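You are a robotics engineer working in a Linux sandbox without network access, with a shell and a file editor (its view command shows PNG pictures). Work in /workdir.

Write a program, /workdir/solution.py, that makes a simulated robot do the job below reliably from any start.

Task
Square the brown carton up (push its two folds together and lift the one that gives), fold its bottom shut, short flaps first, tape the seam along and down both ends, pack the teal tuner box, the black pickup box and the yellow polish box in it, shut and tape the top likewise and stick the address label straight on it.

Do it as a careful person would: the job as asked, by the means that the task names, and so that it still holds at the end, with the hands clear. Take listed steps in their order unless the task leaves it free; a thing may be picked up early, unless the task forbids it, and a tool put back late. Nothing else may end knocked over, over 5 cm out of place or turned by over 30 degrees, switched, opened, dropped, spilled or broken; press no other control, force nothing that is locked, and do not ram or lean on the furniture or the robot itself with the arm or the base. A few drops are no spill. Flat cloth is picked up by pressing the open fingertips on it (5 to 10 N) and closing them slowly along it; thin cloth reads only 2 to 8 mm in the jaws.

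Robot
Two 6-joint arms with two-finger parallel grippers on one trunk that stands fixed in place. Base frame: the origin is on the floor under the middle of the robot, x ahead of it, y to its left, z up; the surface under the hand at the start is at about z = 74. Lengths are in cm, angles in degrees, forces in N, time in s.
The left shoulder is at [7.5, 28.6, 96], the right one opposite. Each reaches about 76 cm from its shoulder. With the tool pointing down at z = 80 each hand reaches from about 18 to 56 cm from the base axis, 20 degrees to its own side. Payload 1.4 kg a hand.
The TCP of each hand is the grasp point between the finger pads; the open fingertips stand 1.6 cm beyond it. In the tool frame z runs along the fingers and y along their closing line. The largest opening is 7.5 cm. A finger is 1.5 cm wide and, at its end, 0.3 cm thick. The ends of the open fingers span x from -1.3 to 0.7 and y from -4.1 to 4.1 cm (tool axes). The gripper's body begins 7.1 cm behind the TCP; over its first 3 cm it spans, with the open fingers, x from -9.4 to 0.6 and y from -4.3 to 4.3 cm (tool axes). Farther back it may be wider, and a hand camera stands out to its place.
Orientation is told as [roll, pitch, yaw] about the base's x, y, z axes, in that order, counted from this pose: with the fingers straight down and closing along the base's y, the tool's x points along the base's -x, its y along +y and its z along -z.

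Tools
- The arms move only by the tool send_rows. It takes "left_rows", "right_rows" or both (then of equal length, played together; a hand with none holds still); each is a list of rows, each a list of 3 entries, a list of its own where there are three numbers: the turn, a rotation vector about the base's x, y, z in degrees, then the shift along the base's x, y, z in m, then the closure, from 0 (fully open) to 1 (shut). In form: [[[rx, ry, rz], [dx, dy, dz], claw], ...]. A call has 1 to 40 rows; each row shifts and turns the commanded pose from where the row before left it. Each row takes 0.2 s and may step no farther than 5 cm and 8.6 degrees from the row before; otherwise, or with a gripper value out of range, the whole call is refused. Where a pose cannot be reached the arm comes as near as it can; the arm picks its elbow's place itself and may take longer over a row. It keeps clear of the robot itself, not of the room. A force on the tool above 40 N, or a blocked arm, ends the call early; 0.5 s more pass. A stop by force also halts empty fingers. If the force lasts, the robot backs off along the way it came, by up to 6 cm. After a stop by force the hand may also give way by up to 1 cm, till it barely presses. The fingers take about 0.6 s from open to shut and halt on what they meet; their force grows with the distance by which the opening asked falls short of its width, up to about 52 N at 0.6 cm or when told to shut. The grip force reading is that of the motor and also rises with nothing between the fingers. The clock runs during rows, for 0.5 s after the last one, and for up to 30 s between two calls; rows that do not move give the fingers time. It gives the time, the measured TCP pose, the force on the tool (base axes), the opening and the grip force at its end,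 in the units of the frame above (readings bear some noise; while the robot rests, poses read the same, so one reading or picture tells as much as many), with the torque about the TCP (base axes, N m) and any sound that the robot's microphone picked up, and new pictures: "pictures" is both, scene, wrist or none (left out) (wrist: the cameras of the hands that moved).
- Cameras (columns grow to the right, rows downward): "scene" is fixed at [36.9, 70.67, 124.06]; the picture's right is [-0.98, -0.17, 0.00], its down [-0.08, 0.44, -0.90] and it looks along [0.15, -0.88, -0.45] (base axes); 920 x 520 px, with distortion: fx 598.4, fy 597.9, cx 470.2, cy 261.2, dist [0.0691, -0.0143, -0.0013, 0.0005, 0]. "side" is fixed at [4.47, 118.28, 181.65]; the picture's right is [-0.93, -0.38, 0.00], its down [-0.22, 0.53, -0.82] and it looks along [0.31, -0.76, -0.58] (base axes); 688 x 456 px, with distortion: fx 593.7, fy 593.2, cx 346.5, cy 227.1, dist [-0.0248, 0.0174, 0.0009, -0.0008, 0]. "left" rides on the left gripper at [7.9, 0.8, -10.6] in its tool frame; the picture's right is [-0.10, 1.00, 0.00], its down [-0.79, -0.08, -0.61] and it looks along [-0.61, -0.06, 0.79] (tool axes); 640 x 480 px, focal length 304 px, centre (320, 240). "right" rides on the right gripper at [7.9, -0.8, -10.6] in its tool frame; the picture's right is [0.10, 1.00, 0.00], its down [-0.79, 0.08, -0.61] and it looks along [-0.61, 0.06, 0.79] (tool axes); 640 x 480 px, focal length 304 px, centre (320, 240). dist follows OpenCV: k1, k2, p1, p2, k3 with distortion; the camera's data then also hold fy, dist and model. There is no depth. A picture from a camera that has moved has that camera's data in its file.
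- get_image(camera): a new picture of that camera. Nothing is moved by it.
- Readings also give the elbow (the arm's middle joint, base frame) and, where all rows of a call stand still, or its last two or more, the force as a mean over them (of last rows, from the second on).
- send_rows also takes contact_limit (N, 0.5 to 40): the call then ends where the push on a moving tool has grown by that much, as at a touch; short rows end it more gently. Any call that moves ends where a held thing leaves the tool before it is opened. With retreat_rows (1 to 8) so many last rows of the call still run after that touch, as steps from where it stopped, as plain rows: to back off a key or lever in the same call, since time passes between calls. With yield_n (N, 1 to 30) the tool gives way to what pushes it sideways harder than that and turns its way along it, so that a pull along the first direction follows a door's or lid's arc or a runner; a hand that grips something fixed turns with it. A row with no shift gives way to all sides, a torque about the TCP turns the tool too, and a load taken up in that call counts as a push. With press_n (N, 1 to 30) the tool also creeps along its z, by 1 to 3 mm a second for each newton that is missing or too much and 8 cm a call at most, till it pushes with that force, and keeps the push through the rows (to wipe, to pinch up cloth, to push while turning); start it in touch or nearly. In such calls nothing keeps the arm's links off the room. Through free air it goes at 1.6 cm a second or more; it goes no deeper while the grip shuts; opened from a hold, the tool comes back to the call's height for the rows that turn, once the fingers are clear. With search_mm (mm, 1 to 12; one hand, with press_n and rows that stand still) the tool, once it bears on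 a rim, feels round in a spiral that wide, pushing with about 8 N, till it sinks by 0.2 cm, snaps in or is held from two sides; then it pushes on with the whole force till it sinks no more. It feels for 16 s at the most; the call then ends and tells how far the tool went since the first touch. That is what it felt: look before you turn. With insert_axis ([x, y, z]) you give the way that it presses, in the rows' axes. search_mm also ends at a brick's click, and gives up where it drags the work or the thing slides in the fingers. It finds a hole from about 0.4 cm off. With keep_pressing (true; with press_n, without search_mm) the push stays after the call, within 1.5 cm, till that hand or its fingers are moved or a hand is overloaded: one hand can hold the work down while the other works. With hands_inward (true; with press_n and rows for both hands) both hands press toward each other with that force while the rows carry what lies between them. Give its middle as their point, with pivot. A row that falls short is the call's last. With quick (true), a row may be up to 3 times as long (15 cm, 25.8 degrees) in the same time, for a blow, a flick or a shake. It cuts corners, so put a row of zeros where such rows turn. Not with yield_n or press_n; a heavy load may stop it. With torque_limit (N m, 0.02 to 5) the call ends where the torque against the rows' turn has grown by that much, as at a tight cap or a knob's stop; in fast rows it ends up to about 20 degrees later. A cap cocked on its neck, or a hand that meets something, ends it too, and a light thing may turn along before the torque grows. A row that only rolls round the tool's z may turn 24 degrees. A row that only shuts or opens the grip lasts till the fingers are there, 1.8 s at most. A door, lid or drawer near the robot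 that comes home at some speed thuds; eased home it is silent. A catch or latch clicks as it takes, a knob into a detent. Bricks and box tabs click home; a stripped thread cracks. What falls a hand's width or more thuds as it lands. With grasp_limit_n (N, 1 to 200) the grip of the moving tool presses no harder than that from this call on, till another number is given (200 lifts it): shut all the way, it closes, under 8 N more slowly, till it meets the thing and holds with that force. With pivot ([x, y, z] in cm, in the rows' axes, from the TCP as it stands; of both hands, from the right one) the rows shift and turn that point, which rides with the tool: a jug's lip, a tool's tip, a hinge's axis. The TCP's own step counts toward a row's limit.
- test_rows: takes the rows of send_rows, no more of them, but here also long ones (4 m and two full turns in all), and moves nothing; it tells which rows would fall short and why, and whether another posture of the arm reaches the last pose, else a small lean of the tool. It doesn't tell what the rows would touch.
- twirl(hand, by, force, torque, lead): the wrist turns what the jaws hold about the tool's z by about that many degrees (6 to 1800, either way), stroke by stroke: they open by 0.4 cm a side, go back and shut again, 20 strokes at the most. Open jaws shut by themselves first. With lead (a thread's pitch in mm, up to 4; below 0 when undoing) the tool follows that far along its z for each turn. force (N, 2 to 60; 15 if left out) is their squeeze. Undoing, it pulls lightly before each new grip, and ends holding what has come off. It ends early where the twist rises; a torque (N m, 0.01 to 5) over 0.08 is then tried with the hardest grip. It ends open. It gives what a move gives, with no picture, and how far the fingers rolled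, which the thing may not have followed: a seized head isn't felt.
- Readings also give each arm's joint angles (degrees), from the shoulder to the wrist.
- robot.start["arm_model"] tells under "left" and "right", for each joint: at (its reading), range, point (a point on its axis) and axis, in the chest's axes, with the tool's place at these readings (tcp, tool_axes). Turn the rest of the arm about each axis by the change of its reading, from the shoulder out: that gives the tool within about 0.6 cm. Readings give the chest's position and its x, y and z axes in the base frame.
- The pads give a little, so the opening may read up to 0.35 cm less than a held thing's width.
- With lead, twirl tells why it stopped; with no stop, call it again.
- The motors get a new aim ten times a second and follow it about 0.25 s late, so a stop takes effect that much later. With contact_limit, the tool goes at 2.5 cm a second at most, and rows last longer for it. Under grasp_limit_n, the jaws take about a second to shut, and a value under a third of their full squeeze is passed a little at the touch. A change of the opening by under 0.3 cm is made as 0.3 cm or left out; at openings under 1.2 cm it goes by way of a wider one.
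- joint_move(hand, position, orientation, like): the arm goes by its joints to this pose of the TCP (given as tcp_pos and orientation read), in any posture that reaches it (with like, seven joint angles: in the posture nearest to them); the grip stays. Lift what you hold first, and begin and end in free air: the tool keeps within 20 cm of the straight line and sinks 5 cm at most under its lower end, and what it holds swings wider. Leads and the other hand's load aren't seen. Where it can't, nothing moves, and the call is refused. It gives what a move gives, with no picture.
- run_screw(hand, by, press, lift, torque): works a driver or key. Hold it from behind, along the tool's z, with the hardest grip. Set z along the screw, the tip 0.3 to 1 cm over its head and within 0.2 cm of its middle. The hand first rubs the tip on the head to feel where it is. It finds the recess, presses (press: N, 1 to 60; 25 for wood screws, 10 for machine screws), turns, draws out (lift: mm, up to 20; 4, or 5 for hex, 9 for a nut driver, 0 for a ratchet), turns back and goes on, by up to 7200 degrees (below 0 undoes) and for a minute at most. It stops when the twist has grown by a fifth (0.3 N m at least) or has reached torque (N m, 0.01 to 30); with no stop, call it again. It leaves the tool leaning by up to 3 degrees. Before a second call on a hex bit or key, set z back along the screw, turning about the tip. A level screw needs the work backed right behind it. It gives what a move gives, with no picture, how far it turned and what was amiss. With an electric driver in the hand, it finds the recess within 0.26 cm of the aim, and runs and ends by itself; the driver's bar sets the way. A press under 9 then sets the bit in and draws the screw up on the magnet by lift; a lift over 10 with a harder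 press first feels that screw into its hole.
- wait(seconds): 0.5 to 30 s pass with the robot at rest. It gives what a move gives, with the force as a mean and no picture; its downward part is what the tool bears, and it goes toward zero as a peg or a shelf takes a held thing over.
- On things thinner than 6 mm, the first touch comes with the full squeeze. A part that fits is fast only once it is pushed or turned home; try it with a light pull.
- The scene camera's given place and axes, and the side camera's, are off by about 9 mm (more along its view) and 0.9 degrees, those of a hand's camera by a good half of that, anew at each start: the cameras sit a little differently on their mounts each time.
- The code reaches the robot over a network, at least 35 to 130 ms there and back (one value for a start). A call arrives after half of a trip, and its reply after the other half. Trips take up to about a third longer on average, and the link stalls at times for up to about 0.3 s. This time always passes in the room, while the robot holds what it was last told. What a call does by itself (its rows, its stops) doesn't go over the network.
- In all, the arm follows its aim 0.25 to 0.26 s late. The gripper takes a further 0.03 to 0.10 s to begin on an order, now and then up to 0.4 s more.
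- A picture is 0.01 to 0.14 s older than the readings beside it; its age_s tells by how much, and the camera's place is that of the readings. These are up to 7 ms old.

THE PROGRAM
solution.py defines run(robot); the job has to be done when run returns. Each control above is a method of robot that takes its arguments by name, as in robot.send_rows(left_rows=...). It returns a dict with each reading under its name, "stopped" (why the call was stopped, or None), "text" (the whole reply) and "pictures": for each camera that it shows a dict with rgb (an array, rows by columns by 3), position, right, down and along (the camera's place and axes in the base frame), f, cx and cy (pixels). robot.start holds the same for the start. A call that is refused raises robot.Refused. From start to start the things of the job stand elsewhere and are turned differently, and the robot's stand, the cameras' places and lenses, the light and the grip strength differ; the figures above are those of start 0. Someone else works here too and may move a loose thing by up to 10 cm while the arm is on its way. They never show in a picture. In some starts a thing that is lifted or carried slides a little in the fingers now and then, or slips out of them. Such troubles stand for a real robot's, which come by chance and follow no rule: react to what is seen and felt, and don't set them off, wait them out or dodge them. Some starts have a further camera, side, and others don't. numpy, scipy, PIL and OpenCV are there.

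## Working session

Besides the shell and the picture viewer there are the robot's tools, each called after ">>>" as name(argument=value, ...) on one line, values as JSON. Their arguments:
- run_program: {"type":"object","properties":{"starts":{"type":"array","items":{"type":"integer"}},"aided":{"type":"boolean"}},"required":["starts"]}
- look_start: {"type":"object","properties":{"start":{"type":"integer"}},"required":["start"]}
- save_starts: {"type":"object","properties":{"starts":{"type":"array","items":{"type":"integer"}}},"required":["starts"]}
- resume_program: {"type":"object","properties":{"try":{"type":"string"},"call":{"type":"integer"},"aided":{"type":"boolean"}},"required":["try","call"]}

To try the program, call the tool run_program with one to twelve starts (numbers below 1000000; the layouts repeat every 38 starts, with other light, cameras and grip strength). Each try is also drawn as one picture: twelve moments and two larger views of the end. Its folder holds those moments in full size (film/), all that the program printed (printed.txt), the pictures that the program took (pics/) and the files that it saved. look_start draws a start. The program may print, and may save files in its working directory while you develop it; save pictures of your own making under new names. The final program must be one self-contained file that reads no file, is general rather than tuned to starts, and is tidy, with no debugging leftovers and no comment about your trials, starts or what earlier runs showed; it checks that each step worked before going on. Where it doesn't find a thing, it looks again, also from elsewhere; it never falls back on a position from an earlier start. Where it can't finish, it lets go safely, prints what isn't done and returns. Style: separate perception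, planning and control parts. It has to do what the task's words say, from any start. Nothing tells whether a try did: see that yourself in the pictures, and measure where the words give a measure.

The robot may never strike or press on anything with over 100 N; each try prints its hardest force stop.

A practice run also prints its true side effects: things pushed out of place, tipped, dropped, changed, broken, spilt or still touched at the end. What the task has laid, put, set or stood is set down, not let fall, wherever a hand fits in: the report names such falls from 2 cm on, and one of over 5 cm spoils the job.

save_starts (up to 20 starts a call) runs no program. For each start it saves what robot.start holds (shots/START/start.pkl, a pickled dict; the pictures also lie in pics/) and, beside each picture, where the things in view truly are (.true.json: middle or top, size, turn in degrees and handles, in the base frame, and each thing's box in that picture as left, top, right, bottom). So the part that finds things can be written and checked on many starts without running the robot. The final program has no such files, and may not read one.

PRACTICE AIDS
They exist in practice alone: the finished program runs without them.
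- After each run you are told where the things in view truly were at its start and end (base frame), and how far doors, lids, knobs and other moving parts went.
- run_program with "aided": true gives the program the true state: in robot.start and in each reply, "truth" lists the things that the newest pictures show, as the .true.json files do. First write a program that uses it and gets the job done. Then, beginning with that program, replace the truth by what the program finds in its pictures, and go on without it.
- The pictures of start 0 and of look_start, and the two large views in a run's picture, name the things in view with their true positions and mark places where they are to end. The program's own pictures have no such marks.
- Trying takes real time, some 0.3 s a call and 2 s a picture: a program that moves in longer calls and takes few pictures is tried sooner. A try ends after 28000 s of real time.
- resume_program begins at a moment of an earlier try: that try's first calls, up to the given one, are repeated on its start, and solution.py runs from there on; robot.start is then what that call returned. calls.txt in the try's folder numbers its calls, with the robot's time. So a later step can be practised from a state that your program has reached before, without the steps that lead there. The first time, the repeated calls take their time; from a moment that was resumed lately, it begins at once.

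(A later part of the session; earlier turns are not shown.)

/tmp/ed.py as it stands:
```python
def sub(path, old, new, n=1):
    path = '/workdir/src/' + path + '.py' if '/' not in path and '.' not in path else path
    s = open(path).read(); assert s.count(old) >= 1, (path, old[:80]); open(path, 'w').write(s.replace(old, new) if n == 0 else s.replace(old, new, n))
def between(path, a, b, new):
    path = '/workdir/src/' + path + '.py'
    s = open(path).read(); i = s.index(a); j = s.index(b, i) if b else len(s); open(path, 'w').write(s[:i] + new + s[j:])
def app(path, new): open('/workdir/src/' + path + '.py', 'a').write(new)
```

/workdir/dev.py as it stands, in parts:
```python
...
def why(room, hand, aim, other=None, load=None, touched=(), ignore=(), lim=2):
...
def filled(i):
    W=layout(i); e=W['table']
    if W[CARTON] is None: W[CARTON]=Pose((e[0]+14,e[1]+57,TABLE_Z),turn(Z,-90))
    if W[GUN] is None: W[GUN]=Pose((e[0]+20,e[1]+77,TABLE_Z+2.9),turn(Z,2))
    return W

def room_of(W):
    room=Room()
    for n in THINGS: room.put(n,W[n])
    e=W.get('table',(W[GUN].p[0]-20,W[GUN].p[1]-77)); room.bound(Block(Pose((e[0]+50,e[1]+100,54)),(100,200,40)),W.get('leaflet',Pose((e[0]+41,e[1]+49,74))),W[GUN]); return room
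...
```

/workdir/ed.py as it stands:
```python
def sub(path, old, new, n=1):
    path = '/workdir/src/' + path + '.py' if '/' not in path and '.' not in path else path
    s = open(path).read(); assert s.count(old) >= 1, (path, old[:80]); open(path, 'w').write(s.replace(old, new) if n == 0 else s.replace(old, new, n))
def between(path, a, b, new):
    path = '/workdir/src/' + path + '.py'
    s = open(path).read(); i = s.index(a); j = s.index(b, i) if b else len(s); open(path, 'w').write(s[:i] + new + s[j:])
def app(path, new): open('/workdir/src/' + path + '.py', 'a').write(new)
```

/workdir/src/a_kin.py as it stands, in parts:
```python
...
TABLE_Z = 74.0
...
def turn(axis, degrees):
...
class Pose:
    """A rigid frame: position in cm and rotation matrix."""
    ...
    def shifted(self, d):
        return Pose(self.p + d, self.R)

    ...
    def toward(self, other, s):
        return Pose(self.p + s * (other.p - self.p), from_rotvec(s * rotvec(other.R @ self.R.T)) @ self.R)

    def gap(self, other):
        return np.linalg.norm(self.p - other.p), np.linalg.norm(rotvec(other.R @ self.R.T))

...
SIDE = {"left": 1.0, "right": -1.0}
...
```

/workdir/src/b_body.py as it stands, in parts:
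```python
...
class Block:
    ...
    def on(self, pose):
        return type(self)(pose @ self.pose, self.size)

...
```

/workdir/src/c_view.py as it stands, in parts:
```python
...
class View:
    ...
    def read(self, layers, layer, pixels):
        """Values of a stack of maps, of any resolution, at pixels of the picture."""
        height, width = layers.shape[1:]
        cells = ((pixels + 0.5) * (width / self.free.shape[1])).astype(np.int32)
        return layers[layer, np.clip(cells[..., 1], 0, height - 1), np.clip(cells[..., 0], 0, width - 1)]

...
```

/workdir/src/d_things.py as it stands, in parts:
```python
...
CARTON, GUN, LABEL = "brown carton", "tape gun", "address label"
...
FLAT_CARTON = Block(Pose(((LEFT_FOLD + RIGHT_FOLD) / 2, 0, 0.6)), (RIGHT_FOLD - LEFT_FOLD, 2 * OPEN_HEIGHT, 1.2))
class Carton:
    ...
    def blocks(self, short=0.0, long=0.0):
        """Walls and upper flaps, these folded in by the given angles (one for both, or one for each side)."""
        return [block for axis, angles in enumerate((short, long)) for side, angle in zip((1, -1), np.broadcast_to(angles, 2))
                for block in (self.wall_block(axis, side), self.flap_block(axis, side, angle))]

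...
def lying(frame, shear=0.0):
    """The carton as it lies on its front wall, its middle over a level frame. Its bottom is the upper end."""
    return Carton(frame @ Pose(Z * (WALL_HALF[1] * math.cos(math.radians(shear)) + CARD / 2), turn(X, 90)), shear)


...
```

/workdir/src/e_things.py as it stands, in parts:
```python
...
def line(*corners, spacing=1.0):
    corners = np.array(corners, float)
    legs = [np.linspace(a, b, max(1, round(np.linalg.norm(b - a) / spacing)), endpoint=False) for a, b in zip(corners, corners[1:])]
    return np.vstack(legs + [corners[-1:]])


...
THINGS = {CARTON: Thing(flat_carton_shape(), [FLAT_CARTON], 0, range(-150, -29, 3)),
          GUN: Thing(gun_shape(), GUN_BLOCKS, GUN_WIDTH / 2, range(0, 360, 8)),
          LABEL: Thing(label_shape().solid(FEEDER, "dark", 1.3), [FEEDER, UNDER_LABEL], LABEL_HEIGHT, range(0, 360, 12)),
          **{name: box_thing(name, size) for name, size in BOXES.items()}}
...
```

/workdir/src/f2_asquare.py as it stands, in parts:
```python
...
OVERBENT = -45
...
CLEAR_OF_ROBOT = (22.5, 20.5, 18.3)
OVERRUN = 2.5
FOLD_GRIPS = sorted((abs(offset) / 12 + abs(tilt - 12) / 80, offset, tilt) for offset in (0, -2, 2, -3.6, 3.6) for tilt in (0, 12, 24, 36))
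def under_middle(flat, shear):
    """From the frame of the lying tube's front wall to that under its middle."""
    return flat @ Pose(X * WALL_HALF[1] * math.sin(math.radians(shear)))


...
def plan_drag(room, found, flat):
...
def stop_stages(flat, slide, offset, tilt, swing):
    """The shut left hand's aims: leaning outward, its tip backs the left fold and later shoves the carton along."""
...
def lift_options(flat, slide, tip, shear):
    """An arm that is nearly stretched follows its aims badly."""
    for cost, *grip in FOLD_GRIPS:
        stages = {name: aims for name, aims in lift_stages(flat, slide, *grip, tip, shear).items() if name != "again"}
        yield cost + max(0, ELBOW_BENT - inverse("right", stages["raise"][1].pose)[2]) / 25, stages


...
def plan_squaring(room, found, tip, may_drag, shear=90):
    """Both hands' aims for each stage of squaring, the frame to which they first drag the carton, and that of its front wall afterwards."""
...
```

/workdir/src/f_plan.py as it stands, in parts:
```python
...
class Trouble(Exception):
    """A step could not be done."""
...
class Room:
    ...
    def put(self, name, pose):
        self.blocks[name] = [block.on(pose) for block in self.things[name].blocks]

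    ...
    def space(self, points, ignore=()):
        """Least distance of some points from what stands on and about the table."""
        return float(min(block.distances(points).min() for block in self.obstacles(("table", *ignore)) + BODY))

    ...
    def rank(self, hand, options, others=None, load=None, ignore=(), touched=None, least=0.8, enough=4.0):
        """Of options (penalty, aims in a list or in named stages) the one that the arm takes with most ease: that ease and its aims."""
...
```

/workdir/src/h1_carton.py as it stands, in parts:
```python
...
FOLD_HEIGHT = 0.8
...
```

```bash
cd /workdir; cat src/f2_asquare.py; sed -n '/^class Squaring/,/^class Carrying/p' src/h1_carton.py
```

```text
# ---------------------------------------------------------------- planning: squaring the carton

SHORT_WALL = RIGHT_FOLD - CREASE
OVERBENT = -45
STILL_FLAT = 82
ELBOW_BENT = 48
CLEAR_OF_ROBOT = (22.5, 20.5, 18.3)
OVERRUN = 2.5
FOLD_GRIPS = sorted((abs(offset) / 12 + abs(tilt - 12) / 80, offset, tilt) for offset in (0, -2, 2, -3.6, 3.6) for tilt in (0, 12, 24, 36))


def under_middle(flat, shear):
    """From the frame of the lying tube's front wall to that under its middle."""
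    return flat @ Pose(X * WALL_HALF[1] * math.sin(math.radians(shear)))


def drag_stages(start, end, axes, gap):
    """A hand's aims: its fingertips press on a thing's top at one frame, and draw it along the table to another."""
    def aim(frame, z, down=0, ahead=0):
        return Aim.at(frame(0, 0, z), frame.R @ axes, vec(0.7, 0, 1.6), unit(end.p - start.p) * ahead - Z * down, gap)

    return {"above": [aim(start, 7)], "near": [aim(start, 1.2)],
            "drag": [aim(start, 0), aim(start, -0.2, 7), aim(start, -0.2, 7, 3), aim(end, -0.2, 7, 3), aim(end, -0.2, 7)],
            "off": [aim(end, 0.2), aim(end, 8)]}


def plan_drag(room, found, flat):
    def options(hand, x):
        for tilt, y, twist in itertools.product((12, 0, 24), (3, 7, 10), (0, -25, 25)):
            spot, axes = Pose((x, y, 1)), turn(X, tilt) @ turn(Z, twist * SIDE[hand]) @ tool_axes(-Z, -Y)
            yield abs(tilt - 12) / 40 + abs(y - 3) / 10 + abs(twist) / 60, drag_stages(found @ spot, flat @ spot, axes, 2.5)

    return {hand: room.choose(hand, options(hand, x), ignore=(CARTON, "table"), least=0.0, enough=2.0)
            for hand, x in (("left", -5), ("right", 21))}


def stop_stages(flat, slide, offset, tilt, swing):
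    """The shut left hand's aims: leaning outward, its tip backs the left fold and later shoves the carton along."""
    def aim(x, z, lean=30, ahead=0, down=0, share=0.0):
        axes = flat.R @ turn(Z, -swing) @ turn(X, tilt) @ turn(Y, -lean) @ tool_axes(-Z, -Y)
        corner = vec(0.7 if tilt or swing else -0.3, 0, 1.6)
        return Aim.at(flat(LEFT_FOLD + slide * share + x, offset, z), axes, corner, flat.R @ vec(ahead, 0, -down), 0.0)

    backing = aim(-0.3, 0, down=7)
    return {"above": [aim(-1.2, 8)], "beside": [aim(-0.9, 0.45)], "squeeze": [aim(-0.3, 0.35), backing], "pop": [backing],
            "raise": [backing, aim(-0.3, 0.9, 31, 3), aim(0.3, 2.1, 33, 8)],
            "shove": [aim(0.2, 2.2, 35, 8, share=0.36), aim(-0.2, 1.7, 39, 8, share=0.72),
                      aim(-0.3, 1.1, 43, 8, share=1), aim(-0.3, 0.7, 43, 8, share=1)],
            "leave": [aim(-2, 2.5, 45, share=1), aim(-8, 9, 40, share=1), aim(-14, 17, 30, share=1)]}


def lift_stages(flat, slide, offset, tilt, tip, shear=90):
    """The open right hand's aims: the tip of its outer finger squeezes and lifts the right fold, then both fingers bend it over."""
    def aim(x, z, lean=18, squeeze=0, down=0, share=0.0, pitch=0.0, deep=0.0):
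        axes = flat.R @ turn(X, tilt + pitch * max(0, 25 - tilt)) @ turn(Y, lean) @ tool_axes(-Z, -Y)
        corner = vec(0.7 if tilt or pitch else -0.3, -FULL_GAP / 2, 1.6 - deep)
        push = unit(vec(LEFT_FOLD - x, 0, -z)) * squeeze - Z * down
        return Aim.at(flat(x + slide * share, offset, z), axes, corner, flat.R @ push, FULL_GAP)

    def arc(angle, lean, squeeze=0, down=0, share=1.0, pitch=1.0, deep=0.0):
        x, _, z = vec(CREASE + 0.1, 0, CARD) + turn(Y, -max(angle, 87 - shear)) @ X * SHORT_WALL
        return aim(x, z, lean, squeeze, down, share, pitch, deep)

    if shear > STILL_FLAT:
        beside = aim(RIGHT_FOLD + 0.6, tip)
        squeezing = [aim(RIGHT_FOLD + 0.3, tip)] * 2 + [aim(RIGHT_FOLD, tip), aim(RIGHT_FOLD, tip, 18, 8)]
        popping = [aim(RIGHT_FOLD, tip + 2.5, 18, squeeze) for squeeze in (10, 18, 26)]
    else:
        beside = arc(0, 18, 0, 0, 0, 0, 0.3).away(flat.R[:, 0] * 1.2)
        squeezing = [beside] * 2 + [arc(0, 18, squeeze, 0, 0, 0, 0.4) for squeeze in (0, 6)]
        popping = squeezing[-1:]
    return {"above": [beside.away(Z * 7)], "beside": [beside], "squeeze": squeezing,
            "pop": popping + [arc(22, 18, 18, 0, 0, 0, 0.3), arc(34, 18, 12, 0, 0, 0, 0.4)],
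            "raise": [arc(48, 18, 6, 0, 0, 0, 0.45), arc(62, 18, 3, 0, 0, 0, 0.5), arc(62, 17, 9, 0, 0, 0.3, 0.2)],
            "shove": [arc(72, 15, 9, 0, 0.36, 0.6, 0.2), arc(86, 12, 9, 0, 0.72, 0.9, 0.2), arc(100, 8, 9, deep=0.2), arc(102, -4, 9, 8)],
            "leave": [arc(102, -4, 4, 10)],
            "again": [arc(87 - shear, -4).away(flat.R @ vec(1, 0, 4)), arc(87 - shear, -4).away(flat.R[:, 0]), arc(90 - shear, -4, 3, 3),
                      arc(95 - shear / 2, -4, 3, 4), arc(100, -4, 0, 8)],
            "bend": [arc(angle, -4, 0, 10) for angle in (112, 125, 135, 140)],
            "release": [arc(angle, -4, 0, down) for angle, down in ((130, 6), (115, 4), (100, 2))]
            + [arc(90, -4).away(flat.R @ vec(out, 0, up)) for out, up in ((0, 0.3), (3.5, 0.5), (4, 5))]}


def lift_options(flat, slide, tip, shear):
    """An arm that is nearly stretched follows its aims badly."""
    for cost, *grip in FOLD_GRIPS:
        stages = {name: aims for name, aims in lift_stages(flat, slide, *grip, tip, shear).items() if name != "again"}
        yield cost + max(0, ELBOW_BENT - inverse("right", stages["raise"][1].pose)[2]) / 25, stages


def plan_bending(room, flat, shear, left):
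    """The right hand's aims that bend the open tube over once more."""
    options = ((cost, {name: aims for name, aims in lift_stages(flat, 0, *grip, 1, shear).items() if name in ("again", "bend", "release")})
               for cost, *grip in FOLD_GRIPS)
    return room.choose("right", options, left, ignore=[CARTON], least=0.0, enough=1.2)


def plan_squaring(room, found, tip, may_drag, shear=90):
    """Both hands' aims for each stage of squaring, the frame to which they first drag the carton, and that of its front wall afterwards."""
    conditions = dict(ignore=(CARTON, "table"), least=-1.0, enough=1.2)
    best, plan, tried = -math.inf, None, set()
    slides = sorted(range(4, 13, 2), key=lambda slide: abs(found(slide + OVERRUN, 0, 0)[1] - 1))
    homeward = found.toward(Pose((43, 5, TABLE_Z), turn(Z, -85)), 0.5)
    for start, clear, slide in itertools.product([found, homeward][:1 + may_drag], CLEAR_OF_ROBOT, slides):
        tube = lying(under_middle(start @ Pose(X * slide), OVERBENT), OVERBENT).blocks()
        corners = np.vstack([line(*block.corners()[[0, 3, 7, 4, 0]]) for block in tube])
        lack = clear - corners[corners[:, 2] > TABLE_Z + 8, 0].min()
        drag = X * (lack + 0.5 if lack > 1 and may_drag else 0)
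        if (start is found, slide, *drag) in tried:
            continue
        tried.add((start is found, slide, *drag))
        flat = start.shifted(drag)
        stops = ((cost + swing / 40, stop_stages(flat, slide, *grip, swing)) for swing in (0, 15, 30) for cost, *grip in FOLD_GRIPS)
        left = room.rank("left", stops, **conditions)
        right = room.rank("right", lift_options(flat, slide, tip, shear), **conditions)
        ease = min(left[0], right[0], room.space(corners + drag, [CARTON]) + 0.3)
        if start is not found:
            ease = min(ease, room.space(line(*FLAT_CARTON.on(flat).corners()[[1, 3, 7, 5, 1]]), [CARTON])) - 0.3
        if ease > best + 0.15:
            best, plan = ease, ({"left": left[1], "right": right[1]}, flat, flat @ Pose(X * (slide + OVERRUN)))
        if best > 0.5:
            break
    if best < -1.2:
        raise Trouble("there is no room to square the carton")
    return plan
class Squaring(Skill):
    """Opens the flat carton to a square tube."""

    tip = FOLD_HEIGHT

    def go(self, stages, stage, pace, hands=tuple(SIDE)):
        """Goes through a stage, or as far as the card lets the hands; what came of it is seen afterwards."""
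        with contextlib.suppress(Halted):
            self.arms.move({hand: stages[hand][stage] for hand in hands}, pace)

    def square(self):
        """Returns the frame of the front wall, on which the tube lies.

        The right fingertip has to meet the fold's narrow edge: above that it slips over, below it lifts the carton still flat.
        """
        for _ in range(5):
            stages, after = self.approach(self.tip)
            self.pop(stages)
            spread = self.spread()
            if FOLD_GIVEN[0] < spread < FOLD_GIVEN[1]:
                self.open_out(stages)
                return after
            self.give_up(stages)
            self.tip += 0.17 if spread > FOLD_GIVEN[0] else -0.23
            if not 0.05 < self.tip < 1.3:
                self.tip = FOLD_HEIGHT + 0.15
        raise Trouble("its fold does not give")

    def pop(self, stages):
        self.go(stages, "beside", 1.2)
        self.arms.settle(*SIDE, within=0.1)
        self.go(stages, "squeeze", 0.35)
        self.go(stages, "pop", 0.5)

    def open_out(self, stages):
        self.go(stages, "raise", 0.7)
        self.go(stages, "shove", 0.9)
        self.go(stages, "leave", 2.0)
        self.go(stages, "bend", 1.0, ["right"])
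        self.go(stages, "release", 1.0, ["right"])

    def true_up(self, middle):
        """Bends the tube, which lies about over a level frame, over again while it leans."""
        for tries_left in (3, 2, 1, 0):
            shear = self.eyes.tube(middle).shear
            if shear < SQUARE_ENOUGH:
                return
            if tries_left:
                middle = self.rebend(under_middle(self.eyes.frame, -shear), shear)
        raise Trouble("it does not stay square")

    def rebend(self, flat, shear):
        """Bends the leaning tube on the frame of its front wall, with both hands if it leans far. Returns that frame afterwards."""
        arms = self.arms
        if shear > STILL_FLAT:
            self.eyes.note(CARTON, flat)
            return self.square()
        arms.rest("left")
        if shear > LEANS_FAR:
            stages, _, flat = plan_squaring(self.room, flat, 1, False, shear)
            for hand in ("right", "left"):
                arms.travel(hand, stages[hand]["above"][0])
            self.pop(stages)
            self.open_out(stages)
            return flat
        stages = plan_bending(self.room, flat, shear, arms.posture("left"))
        arms.travel("right", stages["again"][0])
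        for stage in ("again", "bend", "release"):
            self.go({"right": stages}, stage, 1.0, ["right"])
        return flat

    def approach(self, tip):
        """Brings the fingertips over both folds; a carton that lies where the hands have no room is first dragged away from there."""
        arms, eyes = self.arms, self.eyes
        for attempt in range(7):
            found = eyes.places[CARTON]
            stages, flat, after = plan_squaring(self.room, found, tip, attempt < 4)
            misplaced = found.gap(flat)[0] > 0.5
            if misplaced:
                stages = plan_drag(self.room, found, flat)
            for hand in SIDE:
                arms.travel(hand, stages[hand]["above"][0])
            if not eyes.stays(CARTON, *SIDE):
                continue
            if not misplaced:
                return stages, after
            for stage, pace in DRAG_PACES:
                self.go(stages, stage, pace)
            eyes.note(CARTON, flat)
            eyes.locate(CARTON, [arms.look(hand) for hand in SIDE])
        raise Trouble("it does not stay in its place")

    def give_up(self, stages):
        """Lowers a fold that has not given, or lets go of one that has slipped, and lifts both hands off."""
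        arms, held = self.arms, stages["right"]["squeeze"][-1]
        if self.spread() > FOLD_GIVEN[1]:
            arms.move({"right": [held.changed(push=held.push / 2), stages["right"]["squeeze"][0]]}, 0.8)
        for hand in SIDE:
            arms.relax(hand)
        arms.move({hand: arms.aim[hand].away(Z * 6) for hand in SIDE}, 1.2)


class Carrying(Skill):
```

View /workdir/runs/106_start189/film.png

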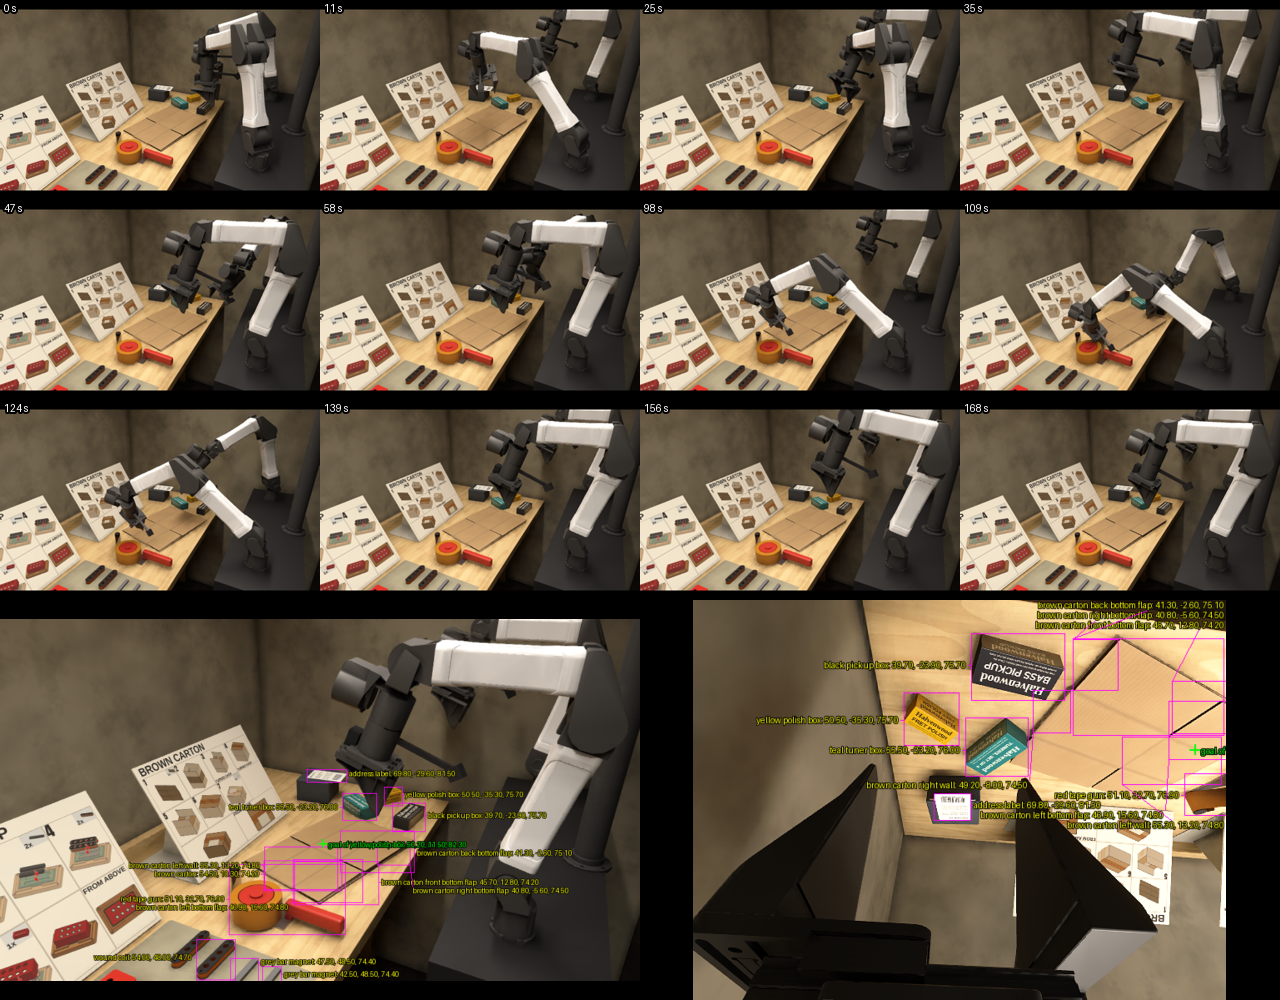

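```bash
cd /workdir && grep -n "^def " dev.py; sed -n '/^def filled/,/^def why/p' dev.py | cut -c1-230; sed -n '/^class Room/,$p' src/f_plan.py | sed -n '1,140p'; grep -n "FLAT_CARTON =\|LEFT_FOLD =\|LEFT_FOLD,\|RIGHT_FOLD =\|DRAG_PACES =" src/*.py
```

```text
5:def load(path):
7:def campose(d):
10:def proj(d,pts,P=None):
13:def truth(i):
18:def draw(im,uv,col=(255,0,0),closed=True):
20:def save(im,name='/workdir/pics/m.png'): cv2.imwrite(name,im[:,:,::-1])
21:def grid(ims,cols,w=None):
28:def replies(run):
33:def projd(d,pts):
36:def why(room, hand, aim, other=None, load=None, touched=(), ignore=(), lim=2):
45:def true_carton(T):
51:def tool_of(r, h): return ArmModel(h, CAL35[h]).tool(np.delete(np.array(r[h + "_joint angles"], float), 2))
53:def survey(run):
58:def calibrated(s,run='069'):
63:def overlay(v,shape,pose,zoom=None,size=400,screens=()):
71:def ortho(V,P,xr,yr,res=0.1,stat=np.nanmedian):
77:def gridl(im,xr,yr,res,step=2):
83:def layout(i):
96:def filled(i):
102:def room_of(W):
107:def state(run, step):
110:def tools(run, step, n):
114:def shots(run):
120:def view_of(d, p):
123:def true_gun(g, guess, off):
def filled(i):
    W=layout(i); e=W['table']
    if W[CARTON] is None: W[CARTON]=Pose((e[0]+14,e[1]+57,TABLE_Z),turn(Z,-90))
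    if W[GUN] is None: W[GUN]=Pose((e[0]+20,e[1]+77,TABLE_Z+2.9),turn(Z,2))
    return W

def room_of(W):
    room=Room()
    for n in THINGS: room.put(n,W[n])
    e=W.get('table',(W[GUN].p[0]-20,W[GUN].p[1]-77)); room.bound(Block(Pose((e[0]+50,e[1]+100,54)),(100,200,40)),W.get('leaflet',Pose((e[0]+41,e[1]+49,74))),W[GUN]); return room
FULL=[i for i in range(38) if all(layout(i)[n] is not None for n in THINGS)]
def state(run, step):
    G={}; exec(open('/workdir/src/x_dev.py').read().split('def _data')[0].replace('open("log.txt", "w")','None'), globals())
    return unplain(pickle.load(open(f'/workdir/runs/{run}/{step}.pkl','rb')))
def tools(run, step, n):
    M=state(run,step)['arms']['models']; r=[x for x in replies(run) if x[0]==n][0][1]
    return {h:M[h].tool(np.delete(np.array(r[h+'_joint angles'],float),2)) for h in SIDE}, r

def shots(run):
    f=open(f'/workdir/runs/{run}/shots.pkl','rb'); out=[]
    files=[p for p in sorted(glob.glob(f'/workdir/runs/{run}/pics/*.png')) if p.endswith(('left.png','right.png')) and not os.path.basename(p).startswith('000')]
    while True:
        try: out.append(pickle.load(f))
        except EOFError: return list(zip(out[::-1], files[::-1]))[::-1]
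def view_of(d, p):
    return View(d['hand'], dict(rgb=cv2.imread(p)[:,:,::-1], f=d['f'], cx=d['centre'][0]+.5, cy=d['centre'][1]+.5), d['readings'], d['gap'], ArmModel(d['hand'], d['errors']), d['balls'])

def true_gun(g, guess, off):
    from scipy.optimize import least_squares
    c=np.array(g['centre'])+off; h=np.array(g['handles'][0])+off
    def res(w):
        R=from_rotvec(w)@guess.R
        return np.r_[(c+R@vec(-8.7,-1.7,0)-h)/0.05, (math.degrees(math.acos(R[2,2]))-g['tilt'])/0.5, wrap(Pose(R=R).yaw-g['yaw'])*math.hypot(R[0,0],R[1,0])/0.5, w/50]
    s=least_squares(res,np.zeros(3)); return Pose(c,from_rotvec(s.x)@guess.R), s.cost
class Room:
    """The obstacles round the arms, and free ways between them."""

    def __init__(self):
        self.blocks = {"table": [Block(Pose((60, 0, TABLE_Z - 20)), (200, 200, 40))]}
        self.things, self.random = dict(THINGS), np.random.default_rng(0)

    def put(self, name, pose):
        self.blocks[name] = [block.on(pose) for block in self.things[name].blocks]

    def size(self, name):
        """Length, width and height of a box as it lies."""
        return self.things[name].blocks[0].size

    def tipped(self, name):
        """A box that has rolled on to its next face."""
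        return box_thing(name, self.size(name)[[0, 2, 1]])

    def having(self, name, blocks):
        """Another room, in which one thing takes up other blocks."""
        room = Room()
        room.things, room.blocks = self.things, {**self.blocks, name: blocks}
        return room

    def bound(self, table, leaflet, gun):
        """Notes the wall at the table's right end, the instruction board, and the other work that lies beyond the tape gun."""
        near, right, _ = table.corners()[0]
        beyond = Pose((near + 33, gun.p[1] + 59, TABLE_Z))
        self.blocks["surroundings"] = [Block(Pose((50, right - 21, 100)), (200, 40, 200)), Block(beyond, (66, 100, 8)),
                                       Block(leaflet @ LEAFLET.pose @ Pose(X * 3), LEAFLET.size + X * 6),
                                       Block(beyond @ LEAFLET.pose @ Pose(X * 3), (6, 100, 30))]

    def obstacles(self, ignore=()):
        return [block for name, blocks in self.blocks.items() if name not in ignore for block in blocks]

    def space(self, points, ignore=()):
        """Least distance of some points from what stands on and about the table."""
        return float(min(block.distances(points).min() for block in self.obstacles(("table", *ignore)) + BODY))

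    def gaps(self, posture, ignore=(), touched=()):
        """The distances of an arm from the obstacles and from itself. Fingertips may meet touched blocks."""
        points, radii = posture.outline[:, :3], posture.outline[:, 3]
        gaps = [(block.distances(points) - radii).min() for block in self.obstacles(ignore)]
        body = min((block.distances(points) - radii).min() for block in BODY)
        for block in touched:
            distances = block.distances(points) - radii
            distances[:len(FINGER_TAPER)] = np.where(FINGER_TAPER > 10, 10, distances[:len(FINGER_TAPER)] * FINGER_TAPER)
            gaps.append(distances.min())
        return gaps + [min(body + 1.0, 8 * body + 1.0), ball_gap(posture.front, posture.upper_arm) - 1.5]

    def clearance(self, posture, other=None, ignore=(), touched=()):
        return float(min(self.gaps(posture, ignore, touched) + ([] if other is None else [ball_gap(posture.bulk, other.bulk)])))

    def ease(self, hand, aim, other=None, load=None, ignore=(), touched=()):
        """How well an arm takes an aim: its clearance in cm, or less where a joint nears its end."""
        reach = aim.margin(hand) / 5
        if reach < 0.6:
            return reach - 5
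        room = self.clearance(aim.posture(hand, load), other, ignore, touched)
        return min(reach, room, 3.0) + 0.05 * min(reach, 7.0) + 0.05 * min(room, 6.0)

    def rank(self, hand, options, others=None, load=None, ignore=(), touched=None, least=0.8, enough=4.0):
        """Of options (penalty, aims in a list or in named stages) the one that the arm takes with most ease: that ease and its aims."""
        best, chosen = -math.inf, (-math.inf, None)
        for penalty, stages in options:
            worst, aims = enough, sum(stages.values(), []) if isinstance(stages, dict) else stages
            for k in sorted(range(len(aims)), key=lambda k: -abs(2 * k - len(aims))):
                if worst - penalty <= best or worst < least:
                    break
                other = others[k] if isinstance(others, list) else others
                worst = min(worst, self.ease(hand, aims[k], other, load, ignore, touched[k] if touched else ()))
            if worst - penalty > best and worst >= least:
                best, chosen = worst - penalty, (worst, stages)
        return chosen

    def choose(self, hand, options, *others, **conditions):
        aims = self.rank(hand, options, *others, **conditions)[1]
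        if aims is None:
            raise Trouble(f"the {hand} hand has no room to work")
        return aims

    def route(self, hand, start, goal, gap, other, load=None, ignore=()):
        """Joint angles of the corners of a free way from start to goal; it keeps a margin, less so near its ends,
        and a wider one from the other arm."""
        def room_at(q):
            posture = Posture(hand, q, gap, load)
            return vec(*self.gaps(posture, ignore), ball_gap(posture.bulk, other.bulk) * 0.45)

        def free(a, b, margin):
            count = int(np.abs(b - a).max() / 3) + 1
            for k in sorted(range(1, count + 1), key=lambda k: -(k & -k)):
                q = a + (b - a) * k / count
                if (room_at(q) < np.minimum(margin, np.minimum(*(have + margin / 30 * np.abs(q - end).max() for end, have in ends)))).any():
                    return False
            return True

        ends = [(q, room_at(q)) for q in (start, goal)]
        for _, have in ends:
            have[:-1] = np.minimum(have[:-1], max(have[:-1].min(), 0.4))
            have -= 0.2
        for margin in (2.5, 1.4, 0.6):
            way = self.explore(hand, start, goal, functools.partial(free, margin=margin))
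            if way:
                return way
        raise Trouble(f"no free way for the {hand} arm")

    def explore(self, hand, start, goal, free):
        """Grows a tree of free steps from each end till they meet."""
        if free(start, goal):
            return [goal]
        trees = [[(start, None)], [(goal, None)]]
        for attempt in range(1000):
            tree, facing = trees[attempt % 2], trees[1 - attempt % 2]
            if attempt % 4 < 2:
                node = tree[self.random.integers(len(tree))]
                target = inverse(hand, forward(hand, node[0]).shifted(self.random.normal((0, 0, 5), 4)))
            else:
                target = start + (goal - start) * self.random.random() + self.random.normal(size=6) * (15 + attempt / 20)
                node = min(tree, key=lambda item: np.linalg.norm(item[0] - target))
                target = node[0] + (target - node[0]) * self.random.choice((0.3, 1.0))
            if (np.clip(target, WAY_LOW, WAY_HIGH) != target).any() or not free(node[0], target):
                continue
            tree.append((target, node))
            nearest = min(facing, key=lambda item: np.linalg.norm(item[0] - target))
            if free(target, nearest[0]):
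                way = self.branch(tree[-1])[::-1] + self.branch(nearest)
                return self.shortened(way[::-1] if attempt % 2 else way, free)[1:]
        return None

    @staticmethod
    def branch(node):
        return [node[0]] + (Room.branch(node[1]) if node[1] else [])

    @staticmethod
    def shortened(way, free):
        for _ in range(5):
            k = 1
            while k < len(way) - 1:
                nearer = (2 * way[k] + way[k - 1] + way[k + 1]) / 4
                if free(way[k - 1], way[k + 1]):
src/d_things.py:14:LEFT_FOLD, CREASE, RIGHT_FOLD = -11.0, 11.0, 27.0
src/d_things.py:15:FLAT_CARTON = Block(Pose(((LEFT_FOLD + RIGHT_FOLD) / 2, 0, 0.6)), (RIGHT_FOLD - LEFT_FOLD, 2 * OPEN_HEIGHT, 1.2))
src/h1_carton.py:10:DRAG_PACES = ("near", 1.5), ("drag", 0.6), ("off", 1.5)
```

```bash
cd /workdir && cat > exp/sq1.py <<'EOF'
exec(open('/workdir/dev.py').read())
import time
np.set_printoptions(precision=1, suppress=True, linewidth=200)
def parts(room, flat, slide, tip=FOLD_HEIGHT, shear=90):
    conditions = dict(ignore=(CARTON, "table"), least=-3.0, enough=1.2)
    tube = lying(under_middle(flat @ Pose(X * slide), OVERBENT), OVERBENT).blocks()
    corners = np.vstack([line(*block.corners()[[0, 3, 7, 4, 0]]) for block in tube])
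    stops = ((cost + swing / 40, stop_stages(flat, slide, *grip, swing)) for swing in (0, 15, 30) for cost, *grip in FOLD_GRIPS)
    left = room.rank("left", stops, **conditions); right = room.rank("right", lift_options(flat, slide, tip, shear), **conditions)
    return np.array([left[0], right[0], room.space(corners, [CARTON]) + 0.3, room.space(line(*FLAT_CARTON.on(flat).corners()[[1, 3, 7, 5, 1]]), [CARTON]), corners[corners[:, 2] > TABLE_Z + 8, 0].min()]), left[1], right[1]
if __name__=='__main__':
    W=filled(37); room=room_of(W); f=W[CARTON]; print(f.p,f.yaw,W[GUN].p,W[GUN].yaw, W.get('table'))
    for name,flat in (('found',f),('moved',f.shifted((.3,.6,0))),('home',f.toward(Pose((43, 5, TABLE_Z), turn(Z, -85)), 0.5)),('home1',Pose((43, 5, TABLE_Z), turn(Z, -85))),('near',f.shifted((-5,0,0))),('near-right',f.shifted((-5,-2,0)))):
        for slide in (4,6,8):
            e,l,r=parts(room,flat,slide); print(name,slide,e)
    t=time.time(); st,flat,_=plan_squaring(room,f,FOLD_HEIGHT,True); print(flat.p,flat.yaw,time.time()-t)
    for h in SIDE:
        for k,aims in st[h].items():
            for a in aims:
                w=why(room,h,a,ignore=(CARTON,'table'),lim=0.5)
                if w: print(h,k,w)
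EOF
OMP_NUM_THREADS=1 python3 exp/sq1.py
```

```text
Traceback (most recent call last):
  File "/workdir/exp/sq1.py", line 4, in <module>
    def parts(room, flat, slide, tip=FOLD_HEIGHT, shear=90):
                                     ^^^^^^^^^^^
NameError: name 'FOLD_HEIGHT' is not defined
```

```bash
cd /workdir && sed -n 1,4p dev.py | cut -c1-250; grep -n "FOLD_HEIGHT" src/*.py | head -3; sed -i "1a FOLD_HEIGHT=float([l for l in open('/workdir/src/h1_carton.py') if l.startswith('FOLD_HEIGHT')][0].split('=')[1])" exp/sq1.py; OMP_NUM_THREADS=1 python3 exp/sq1.py
```

```text
# offline helpers
import json, pickle, glob, os, sys
for _f in ('a_kin','b_body','c_calib','c_view','d_things','e_fit','e_things','f_plan','f2_asquare','f2_flaps','f2_gun','f2_clamp','f2_boxes','g_ctl','g_eyes'): exec(open(f'/workdir/src/{_f}.py').read())
np.set_printoptions(precision=2, suppress=True, linewidth=200)
src/h1_carton.py:5:FOLD_HEIGHT = 0.8
src/h1_carton.py:37:    tip = FOLD_HEIGHT
src/h1_carton.py:59:                self.tip = FOLD_HEIGHT + 0.15
[54.2  9.7 74. ] -106.0 [51.1 32.  76.9] -2.0 [ 32.  -44.6]
found 4 [-0.7 -inf  3.4  0.1 39.8]
found 6 [-0.8 -inf  4.8  0.1 39.3]
found 8 [-0.8 -inf  6.2  0.1 38.7]
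moved 4 [-0.8 -inf  2.9  0.8 40.1]
moved 6 [-0.8 -inf  4.4  0.8 39.6]
moved 8 [-0.8 -inf  5.8  0.8 39. ]
home 4 [ 1.2 -0.1  5.3 -1.2 35.1]
home 6 [ 1.2  1.2  6.7 -1.2 35. ]
home 8 [ 1.2  1.2  5.9 -1.2 34.8]
home1 4 [ 1.2  1.2  6.8 -1.2 28.2]
home1 6 [ 1.2  1.2  5.7 -1.2 28.4]
home1 8 [ 1.2  1.2  3.8 -1.2 28.6]
near 4 [ 0.2 -inf  4.1 -0.9 34.8]
near 6 [ 0.6 -inf  5.4 -0.9 34.3]
near 8 [ 0.6 -inf  6.8 -0.9 33.7]
near-right 4 [ 1.  -inf  5.5 -1.2 34.8]
near-right 6 [ 1.  -inf  6.9 -1.2 34.3]
near-right 8 [ 1.  -0.6  4.9 -1.2 33.7]
[54.2  9.7 74. ] -106.0 1.8758900165557861
left beside {'tape g0': (-0.2, 127)}
left squeeze {'tape g0': (-0.1, 247)}
left squeeze {'tape g0': (-0.4, 247), 'tape g3': (0.5, 289)}
left pop {'tape g0': (-0.4, 247), 'tape g3': (0.5, 289)}
left raise {'tape g0': (-0.4, 247), 'tape g3': (0.5, 289)}
left raise {'tape g0': (0.3, 143)}
```

```bash
cd /workdir && cat > exp/sq2.py <<'EOF'
exec(open('/workdir/exp/sq1.py').read().split("if __name__")[0])
src=open('/workdir/src/f2_asquare.py').read()
src=src[src.index('def plan_squaring'):].replace('    if best < -1.2:','    return best, plan\n    if best < -1.2:')
exec(src)
for i in [int(a) for a in sys.argv[1:]]:
    W=filled(i)
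    if any(W[n] is None for n in THINGS): print(i,'missing',[n for n in THINGS if W[n] is None]); W={k:(v if v is not None else Pose((60,-60,75.7))) for k,v in W.items()}
    room=room_of(W); f=W[CARTON]; t=time.time()
    best,plan=plan_squaring(room,f,FOLD_HEIGHT,True); flat=plan[1]; out=f'{i:2d} {f.p[:2]} {f.yaw:.0f} best {best:.1f}'
    for k in range(3):
        if f.gap(flat)[0]<=0.5: break
        out+=f' -> drag {flat.p[:2]} {flat.yaw:.0f}'
        try: plan_drag(room,f,flat)
        except Trouble: out+=' NO DRAG'
        f=flat; room.put(CARTON,f); best,plan=plan_squaring(room,f,FOLD_HEIGHT,True); flat=plan[1]; out+=f' best {best:.1f}'
    print(out, f'slide {np.linalg.norm(plan[2].p-flat.p)-OVERRUN:.0f} {time.time()-t:.1f}s', flush=True)
EOF
export OMP_NUM_THREADS=1; (python3 exp/sq2.py $(seq 0 18) > /tmp/s1.txt 2>&1 &  python3 exp/sq2.py $(seq 19 37) > /tmp/s2.txt 2>&1; wait); cat /tmp/s1.txt /tmp/s2.txt | tee /tmp/sq_old.txt
```

```text
 0 [43.  9.] -83 best 1.2 slide 6 0.1s
 1 [39.7 -1.7] -67 best 1.2 -> drag [42.3 -1.7] -67 best 1.2 slide 4 0.3s
 2 [44.7 11.1] -72 best 1.2 slide 8 0.2s
 3 [54.1  8.7] -106 best 1.2 slide 12 1.1s
 4 [52.5  2. ] -107 best 1.0 slide 4 0.3s
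 5 [39.5  6.4] -96 best 1.2 slide 4 0.2s
 6 [45.8  9.6] -83 best 1.2 slide 6 0.2s
 7 [46.5  0.5] -90 best 1.1 slide 4 0.1s
 8 [49.7 -3.9] -108 best 0.3 slide 6 2.3s
 9 [40.3 -1.3] -98 best 1.2 slide 4 0.1s
10 [48.4 10.2] -100 best 1.2 slide 8 0.5s
11 [39.1  7.6] -68 best 1.2 -> drag [42.1  7.6] -68 best 1.2 slide 4 0.3s
12 [45.4 -0.2] -87 best 1.2 slide 4 0.1s
13 [49.2 13.2] -100 best -0.1 slide 10 2.3s
14 [47.8 10.9] -115 best 0.5 -> drag [45.4  8. ] -100 best 0.8 slide 6 3.0s
15 [46.5 10.5] -90 best 1.2 slide 6 0.2s
16 [46.   3.7] -88 best 1.2 slide 4 0.2s
17 [45.4  8.8] -93 best 0.8 slide 6 0.2s
18 [43.9  8.7] -72 best 1.2 slide 6 0.1s
19 [50.8 11.4] -106 best 0.2 slide 12 2.4s
20 [46.3 10.9] -95 best 0.8 slide 8 0.3s
21 [28.2  2.7] -83 best 0.9 -> drag [36.3  2.7] -83 best 1.1 slide 10 2.2s
22 [46.5 10.5] -90 best 1.2 slide 6 0.2s
23 [48.6 13.4] -108 best 0.4 slide 12 2.7s
24 [42.1 11.4] -88 best 0.7 slide 8 0.2s
25 [41.5 10.5] -90 best 1.2 slide 6 0.2s
26 [48.9  8.4] -89 best 1.1 slide 4 0.3s
27 [46.2 12.1] -91 best 0.5 slide 8 0.3s
28 [37.8  4.4] -93 best 0.8 slide 6 0.5s
29 [46.2  4.1] -54 best 1.2 slide 4 0.1s
30 [41.6  7.2] -70 best 1.2 slide 4 0.1s
31 [48.3  5.5] -74 best 1.2 slide 4 0.1s
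32 [52.   8.8] -107 best -0.3 slide 10 2.3s
33 [37.3 15.4] -91 best 1.0 slide 12 0.2s
34 [26.9  7.9] -87 best 1.2 -> drag [37.1  7.9] -87 best 1.2 slide 4 0.4s
35 [46.5  5.5] -90 best 1.2 slide 4 0.2s
36 [35.5  4.7] -64 best 1.2 -> drag [42.9  4.7] -64 best 1.2 slide 4 0.3s
37 [54.2  9.7] -106 best -0.3 slide 12 2.0s
```

```bash
cd /workdir && cat > _p.py <<'EOF'
from ed import *
between('f2_asquare','def plan_squaring(',None,'''def drag_goals(room, found):
    """Frames nearer the middle of the arms' reach to which the flat carton can be drawn without pushing other things along."""
    for share, y in itertools.product((0.5, 0.8), (5, 8, 11, 14)):
        goal = found.toward(Pose((43, y, TABLE_Z), turn(Z, -85)), share)
        if min(edge_space(room, found.toward(goal, 0.5)), edge_space(room, goal)) > -0.9:
            yield goal


def edge_space(room, flat):
    return room.space(line(*FLAT_CARTON.on(flat).corners()[[1, 3, 7, 5, 1]]), [CARTON])


def plan_squaring(room, found, tip, may_drag, shear=90):
    """Both hands' aims for each stage of squaring, the frame to which they first drag the carton, and that of its front wall afterwards."""
    conditions = dict(ignore=(CARTON, "table"), least=-1.0, enough=1.2)
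    best, plan, tried = -math.inf, None, set()
    slides = sorted(range(4, 13, 2), key=lambda slide: abs(found(slide + OVERRUN, 0, 0)[1] - 1))
    starts = [found, *drag_goals(room, found)] if may_drag else [found]
    for (k, start), clear, slide in itertools.product(enumerate(starts), CLEAR_OF_ROBOT, slides):
        tube = lying(under_middle(start @ Pose(X * slide), OVERBENT), OVERBENT).blocks()
        corners = np.vstack([line(*block.corners()[[0, 3, 7, 4, 0]]) for block in tube])
        lack = clear - corners[corners[:, 2] > TABLE_Z + 8, 0].min()
        drag = X * (lack + 0.5 if lack > 1 and may_drag else 0)
        flat = start.shifted(drag)
        at_most, toil = (edge_space(room, flat), 0.3) if k else (math.inf, 0.0)
        if (k, slide, *drag) in tried or at_most - toil <= best + 0.15:
            continue
        tried.add((k, slide, *drag))
        stops = ((cost + swing / 40, stop_stages(flat, slide, *grip, swing)) for swing in (0, 15, 30) for cost, *grip in FOLD_GRIPS)
        left = room.rank("left", stops, **conditions)
        right = room.rank("right", lift_options(flat, slide, tip, shear), **conditions)
        ease = min(left[0], right[0], room.space(corners + drag, [CARTON]) + 0.3, at_most) - toil
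        if ease > best + 0.15:
            best, plan = ease, ({"left": left[1], "right": right[1]}, flat, flat @ Pose(X * (slide + OVERRUN)))
        if best > 0.5:
            break
    if best < -1.2:
        raise Trouble("there is no room to square the carton")
    return plan
''')
EOF
cat > exp/sq3.py <<'EOF'
exec(open('/workdir/exp/sq1.py').read().split("if __name__")[0])
W=filled(37); room=room_of(W); f=W[CARTON]
for d in ((0,0),(.3,.6),(.6,.6),(.3,1.0)):
    for tip in (0.8,0.97,0.57):
        print(d,tip,[parts(room,f.shifted((*d,0)),s,tip)[0][:2].round(1) for s in (10,12)])
EOF
export OMP_NUM_THREADS=1; python3 exp/sq3.py; python3 _p.py; (python3 exp/sq2.py $(seq 0 18) > /tmp/s1.txt 2>&1 &  python3 exp/sq2.py $(seq 19 37) > /tmp/s2.txt 2>&1; wait); cat /tmp/s1.txt /tmp/s2.txt > /tmp/sq_new.txt; diff <(sed 's/ [0-9.]*s$//' /tmp/sq_old.txt) <(sed 's/ [0-9.]*s$//' /tmp/sq_new.txt) | grep '^[<>]'; awk '{print $NF}' /tmp/sq_new.txt | sort -n | tail -3
```

```text
(0, 0) 0.8 [array([-0.3, -inf]), array([-0.3,  0.9])]
(0, 0) 0.97 [array([-0.3, -inf]), array([-0.3,  1.1])]
(0, 0) 0.57 [array([-0.3, -inf]), array([-0.3,  0.8])]
(0.3, 0.6) 0.8 [array([-0.5, -inf]), array([-0.5, -inf])]
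(0.3, 0.6) 0.97 [array([-0.5, -inf]), array([-0.5, -inf])]
(0.3, 0.6) 0.57 [array([-0.5, -inf]), array([-0.5, -inf])]
(0.6, 0.6) 0.8 [array([-0.8, -inf]), array([-0.5, -inf])]
(0.6, 0.6) 0.97 [array([-0.8, -inf]), array([-0.5, -inf])]
(0.6, 0.6) 0.57 [array([-0.8, -inf]), array([-0.5, -inf])]
(0.3, 1.0) 0.8 [array([-0.8, -inf]), array([-0.5, -inf])]
(0.3, 1.0) 0.97 [array([-0.8, -inf]), array([-0.5, -inf])]
(0.3, 1.0) 0.57 [array([-0.8, -inf]), array([-0.5, -inf])]
< 13 [49.2 13.2] -100 best -0.1 slide 10
< 14 [47.8 10.9] -115 best 0.5 -> drag [45.4  8. ] -100 best 0.8 slide 6
> 13 [49.2 13.2] -100 best 0.6 -> drag [46.1 10.6] -92 best 1.2 slide 8
> 14 [47.8 10.9] -115 best 0.8 -> drag [45.4  9.4] -100 best 1.1 slide 6
< 19 [50.8 11.4] -106 best 0.2 slide 12
> 19 [50.8 11.4] -106 best 0.7 -> drag [46.9 11.2] -96 best 1.0 slide 8
< 23 [48.6 13.4] -108 best 0.4 slide 12
> 23 [48.6 13.4] -108 best 0.8 -> drag [45.8 10.7] -96 best 1.2 slide 8
< 32 [52.   8.8] -107 best -0.3 slide 10
> 32 [52.   8.8] -107 best 0.3 -> drag [44.8 10.6] -89 best 0.6 slide 8
< 37 [54.2  9.7] -106 best -0.3 slide 12
> 37 [54.2  9.7] -106 best 0.5 -> drag [48.6 10.3] -96 best 1.1 slide 8
2.9s
5.0s
7.4s
```

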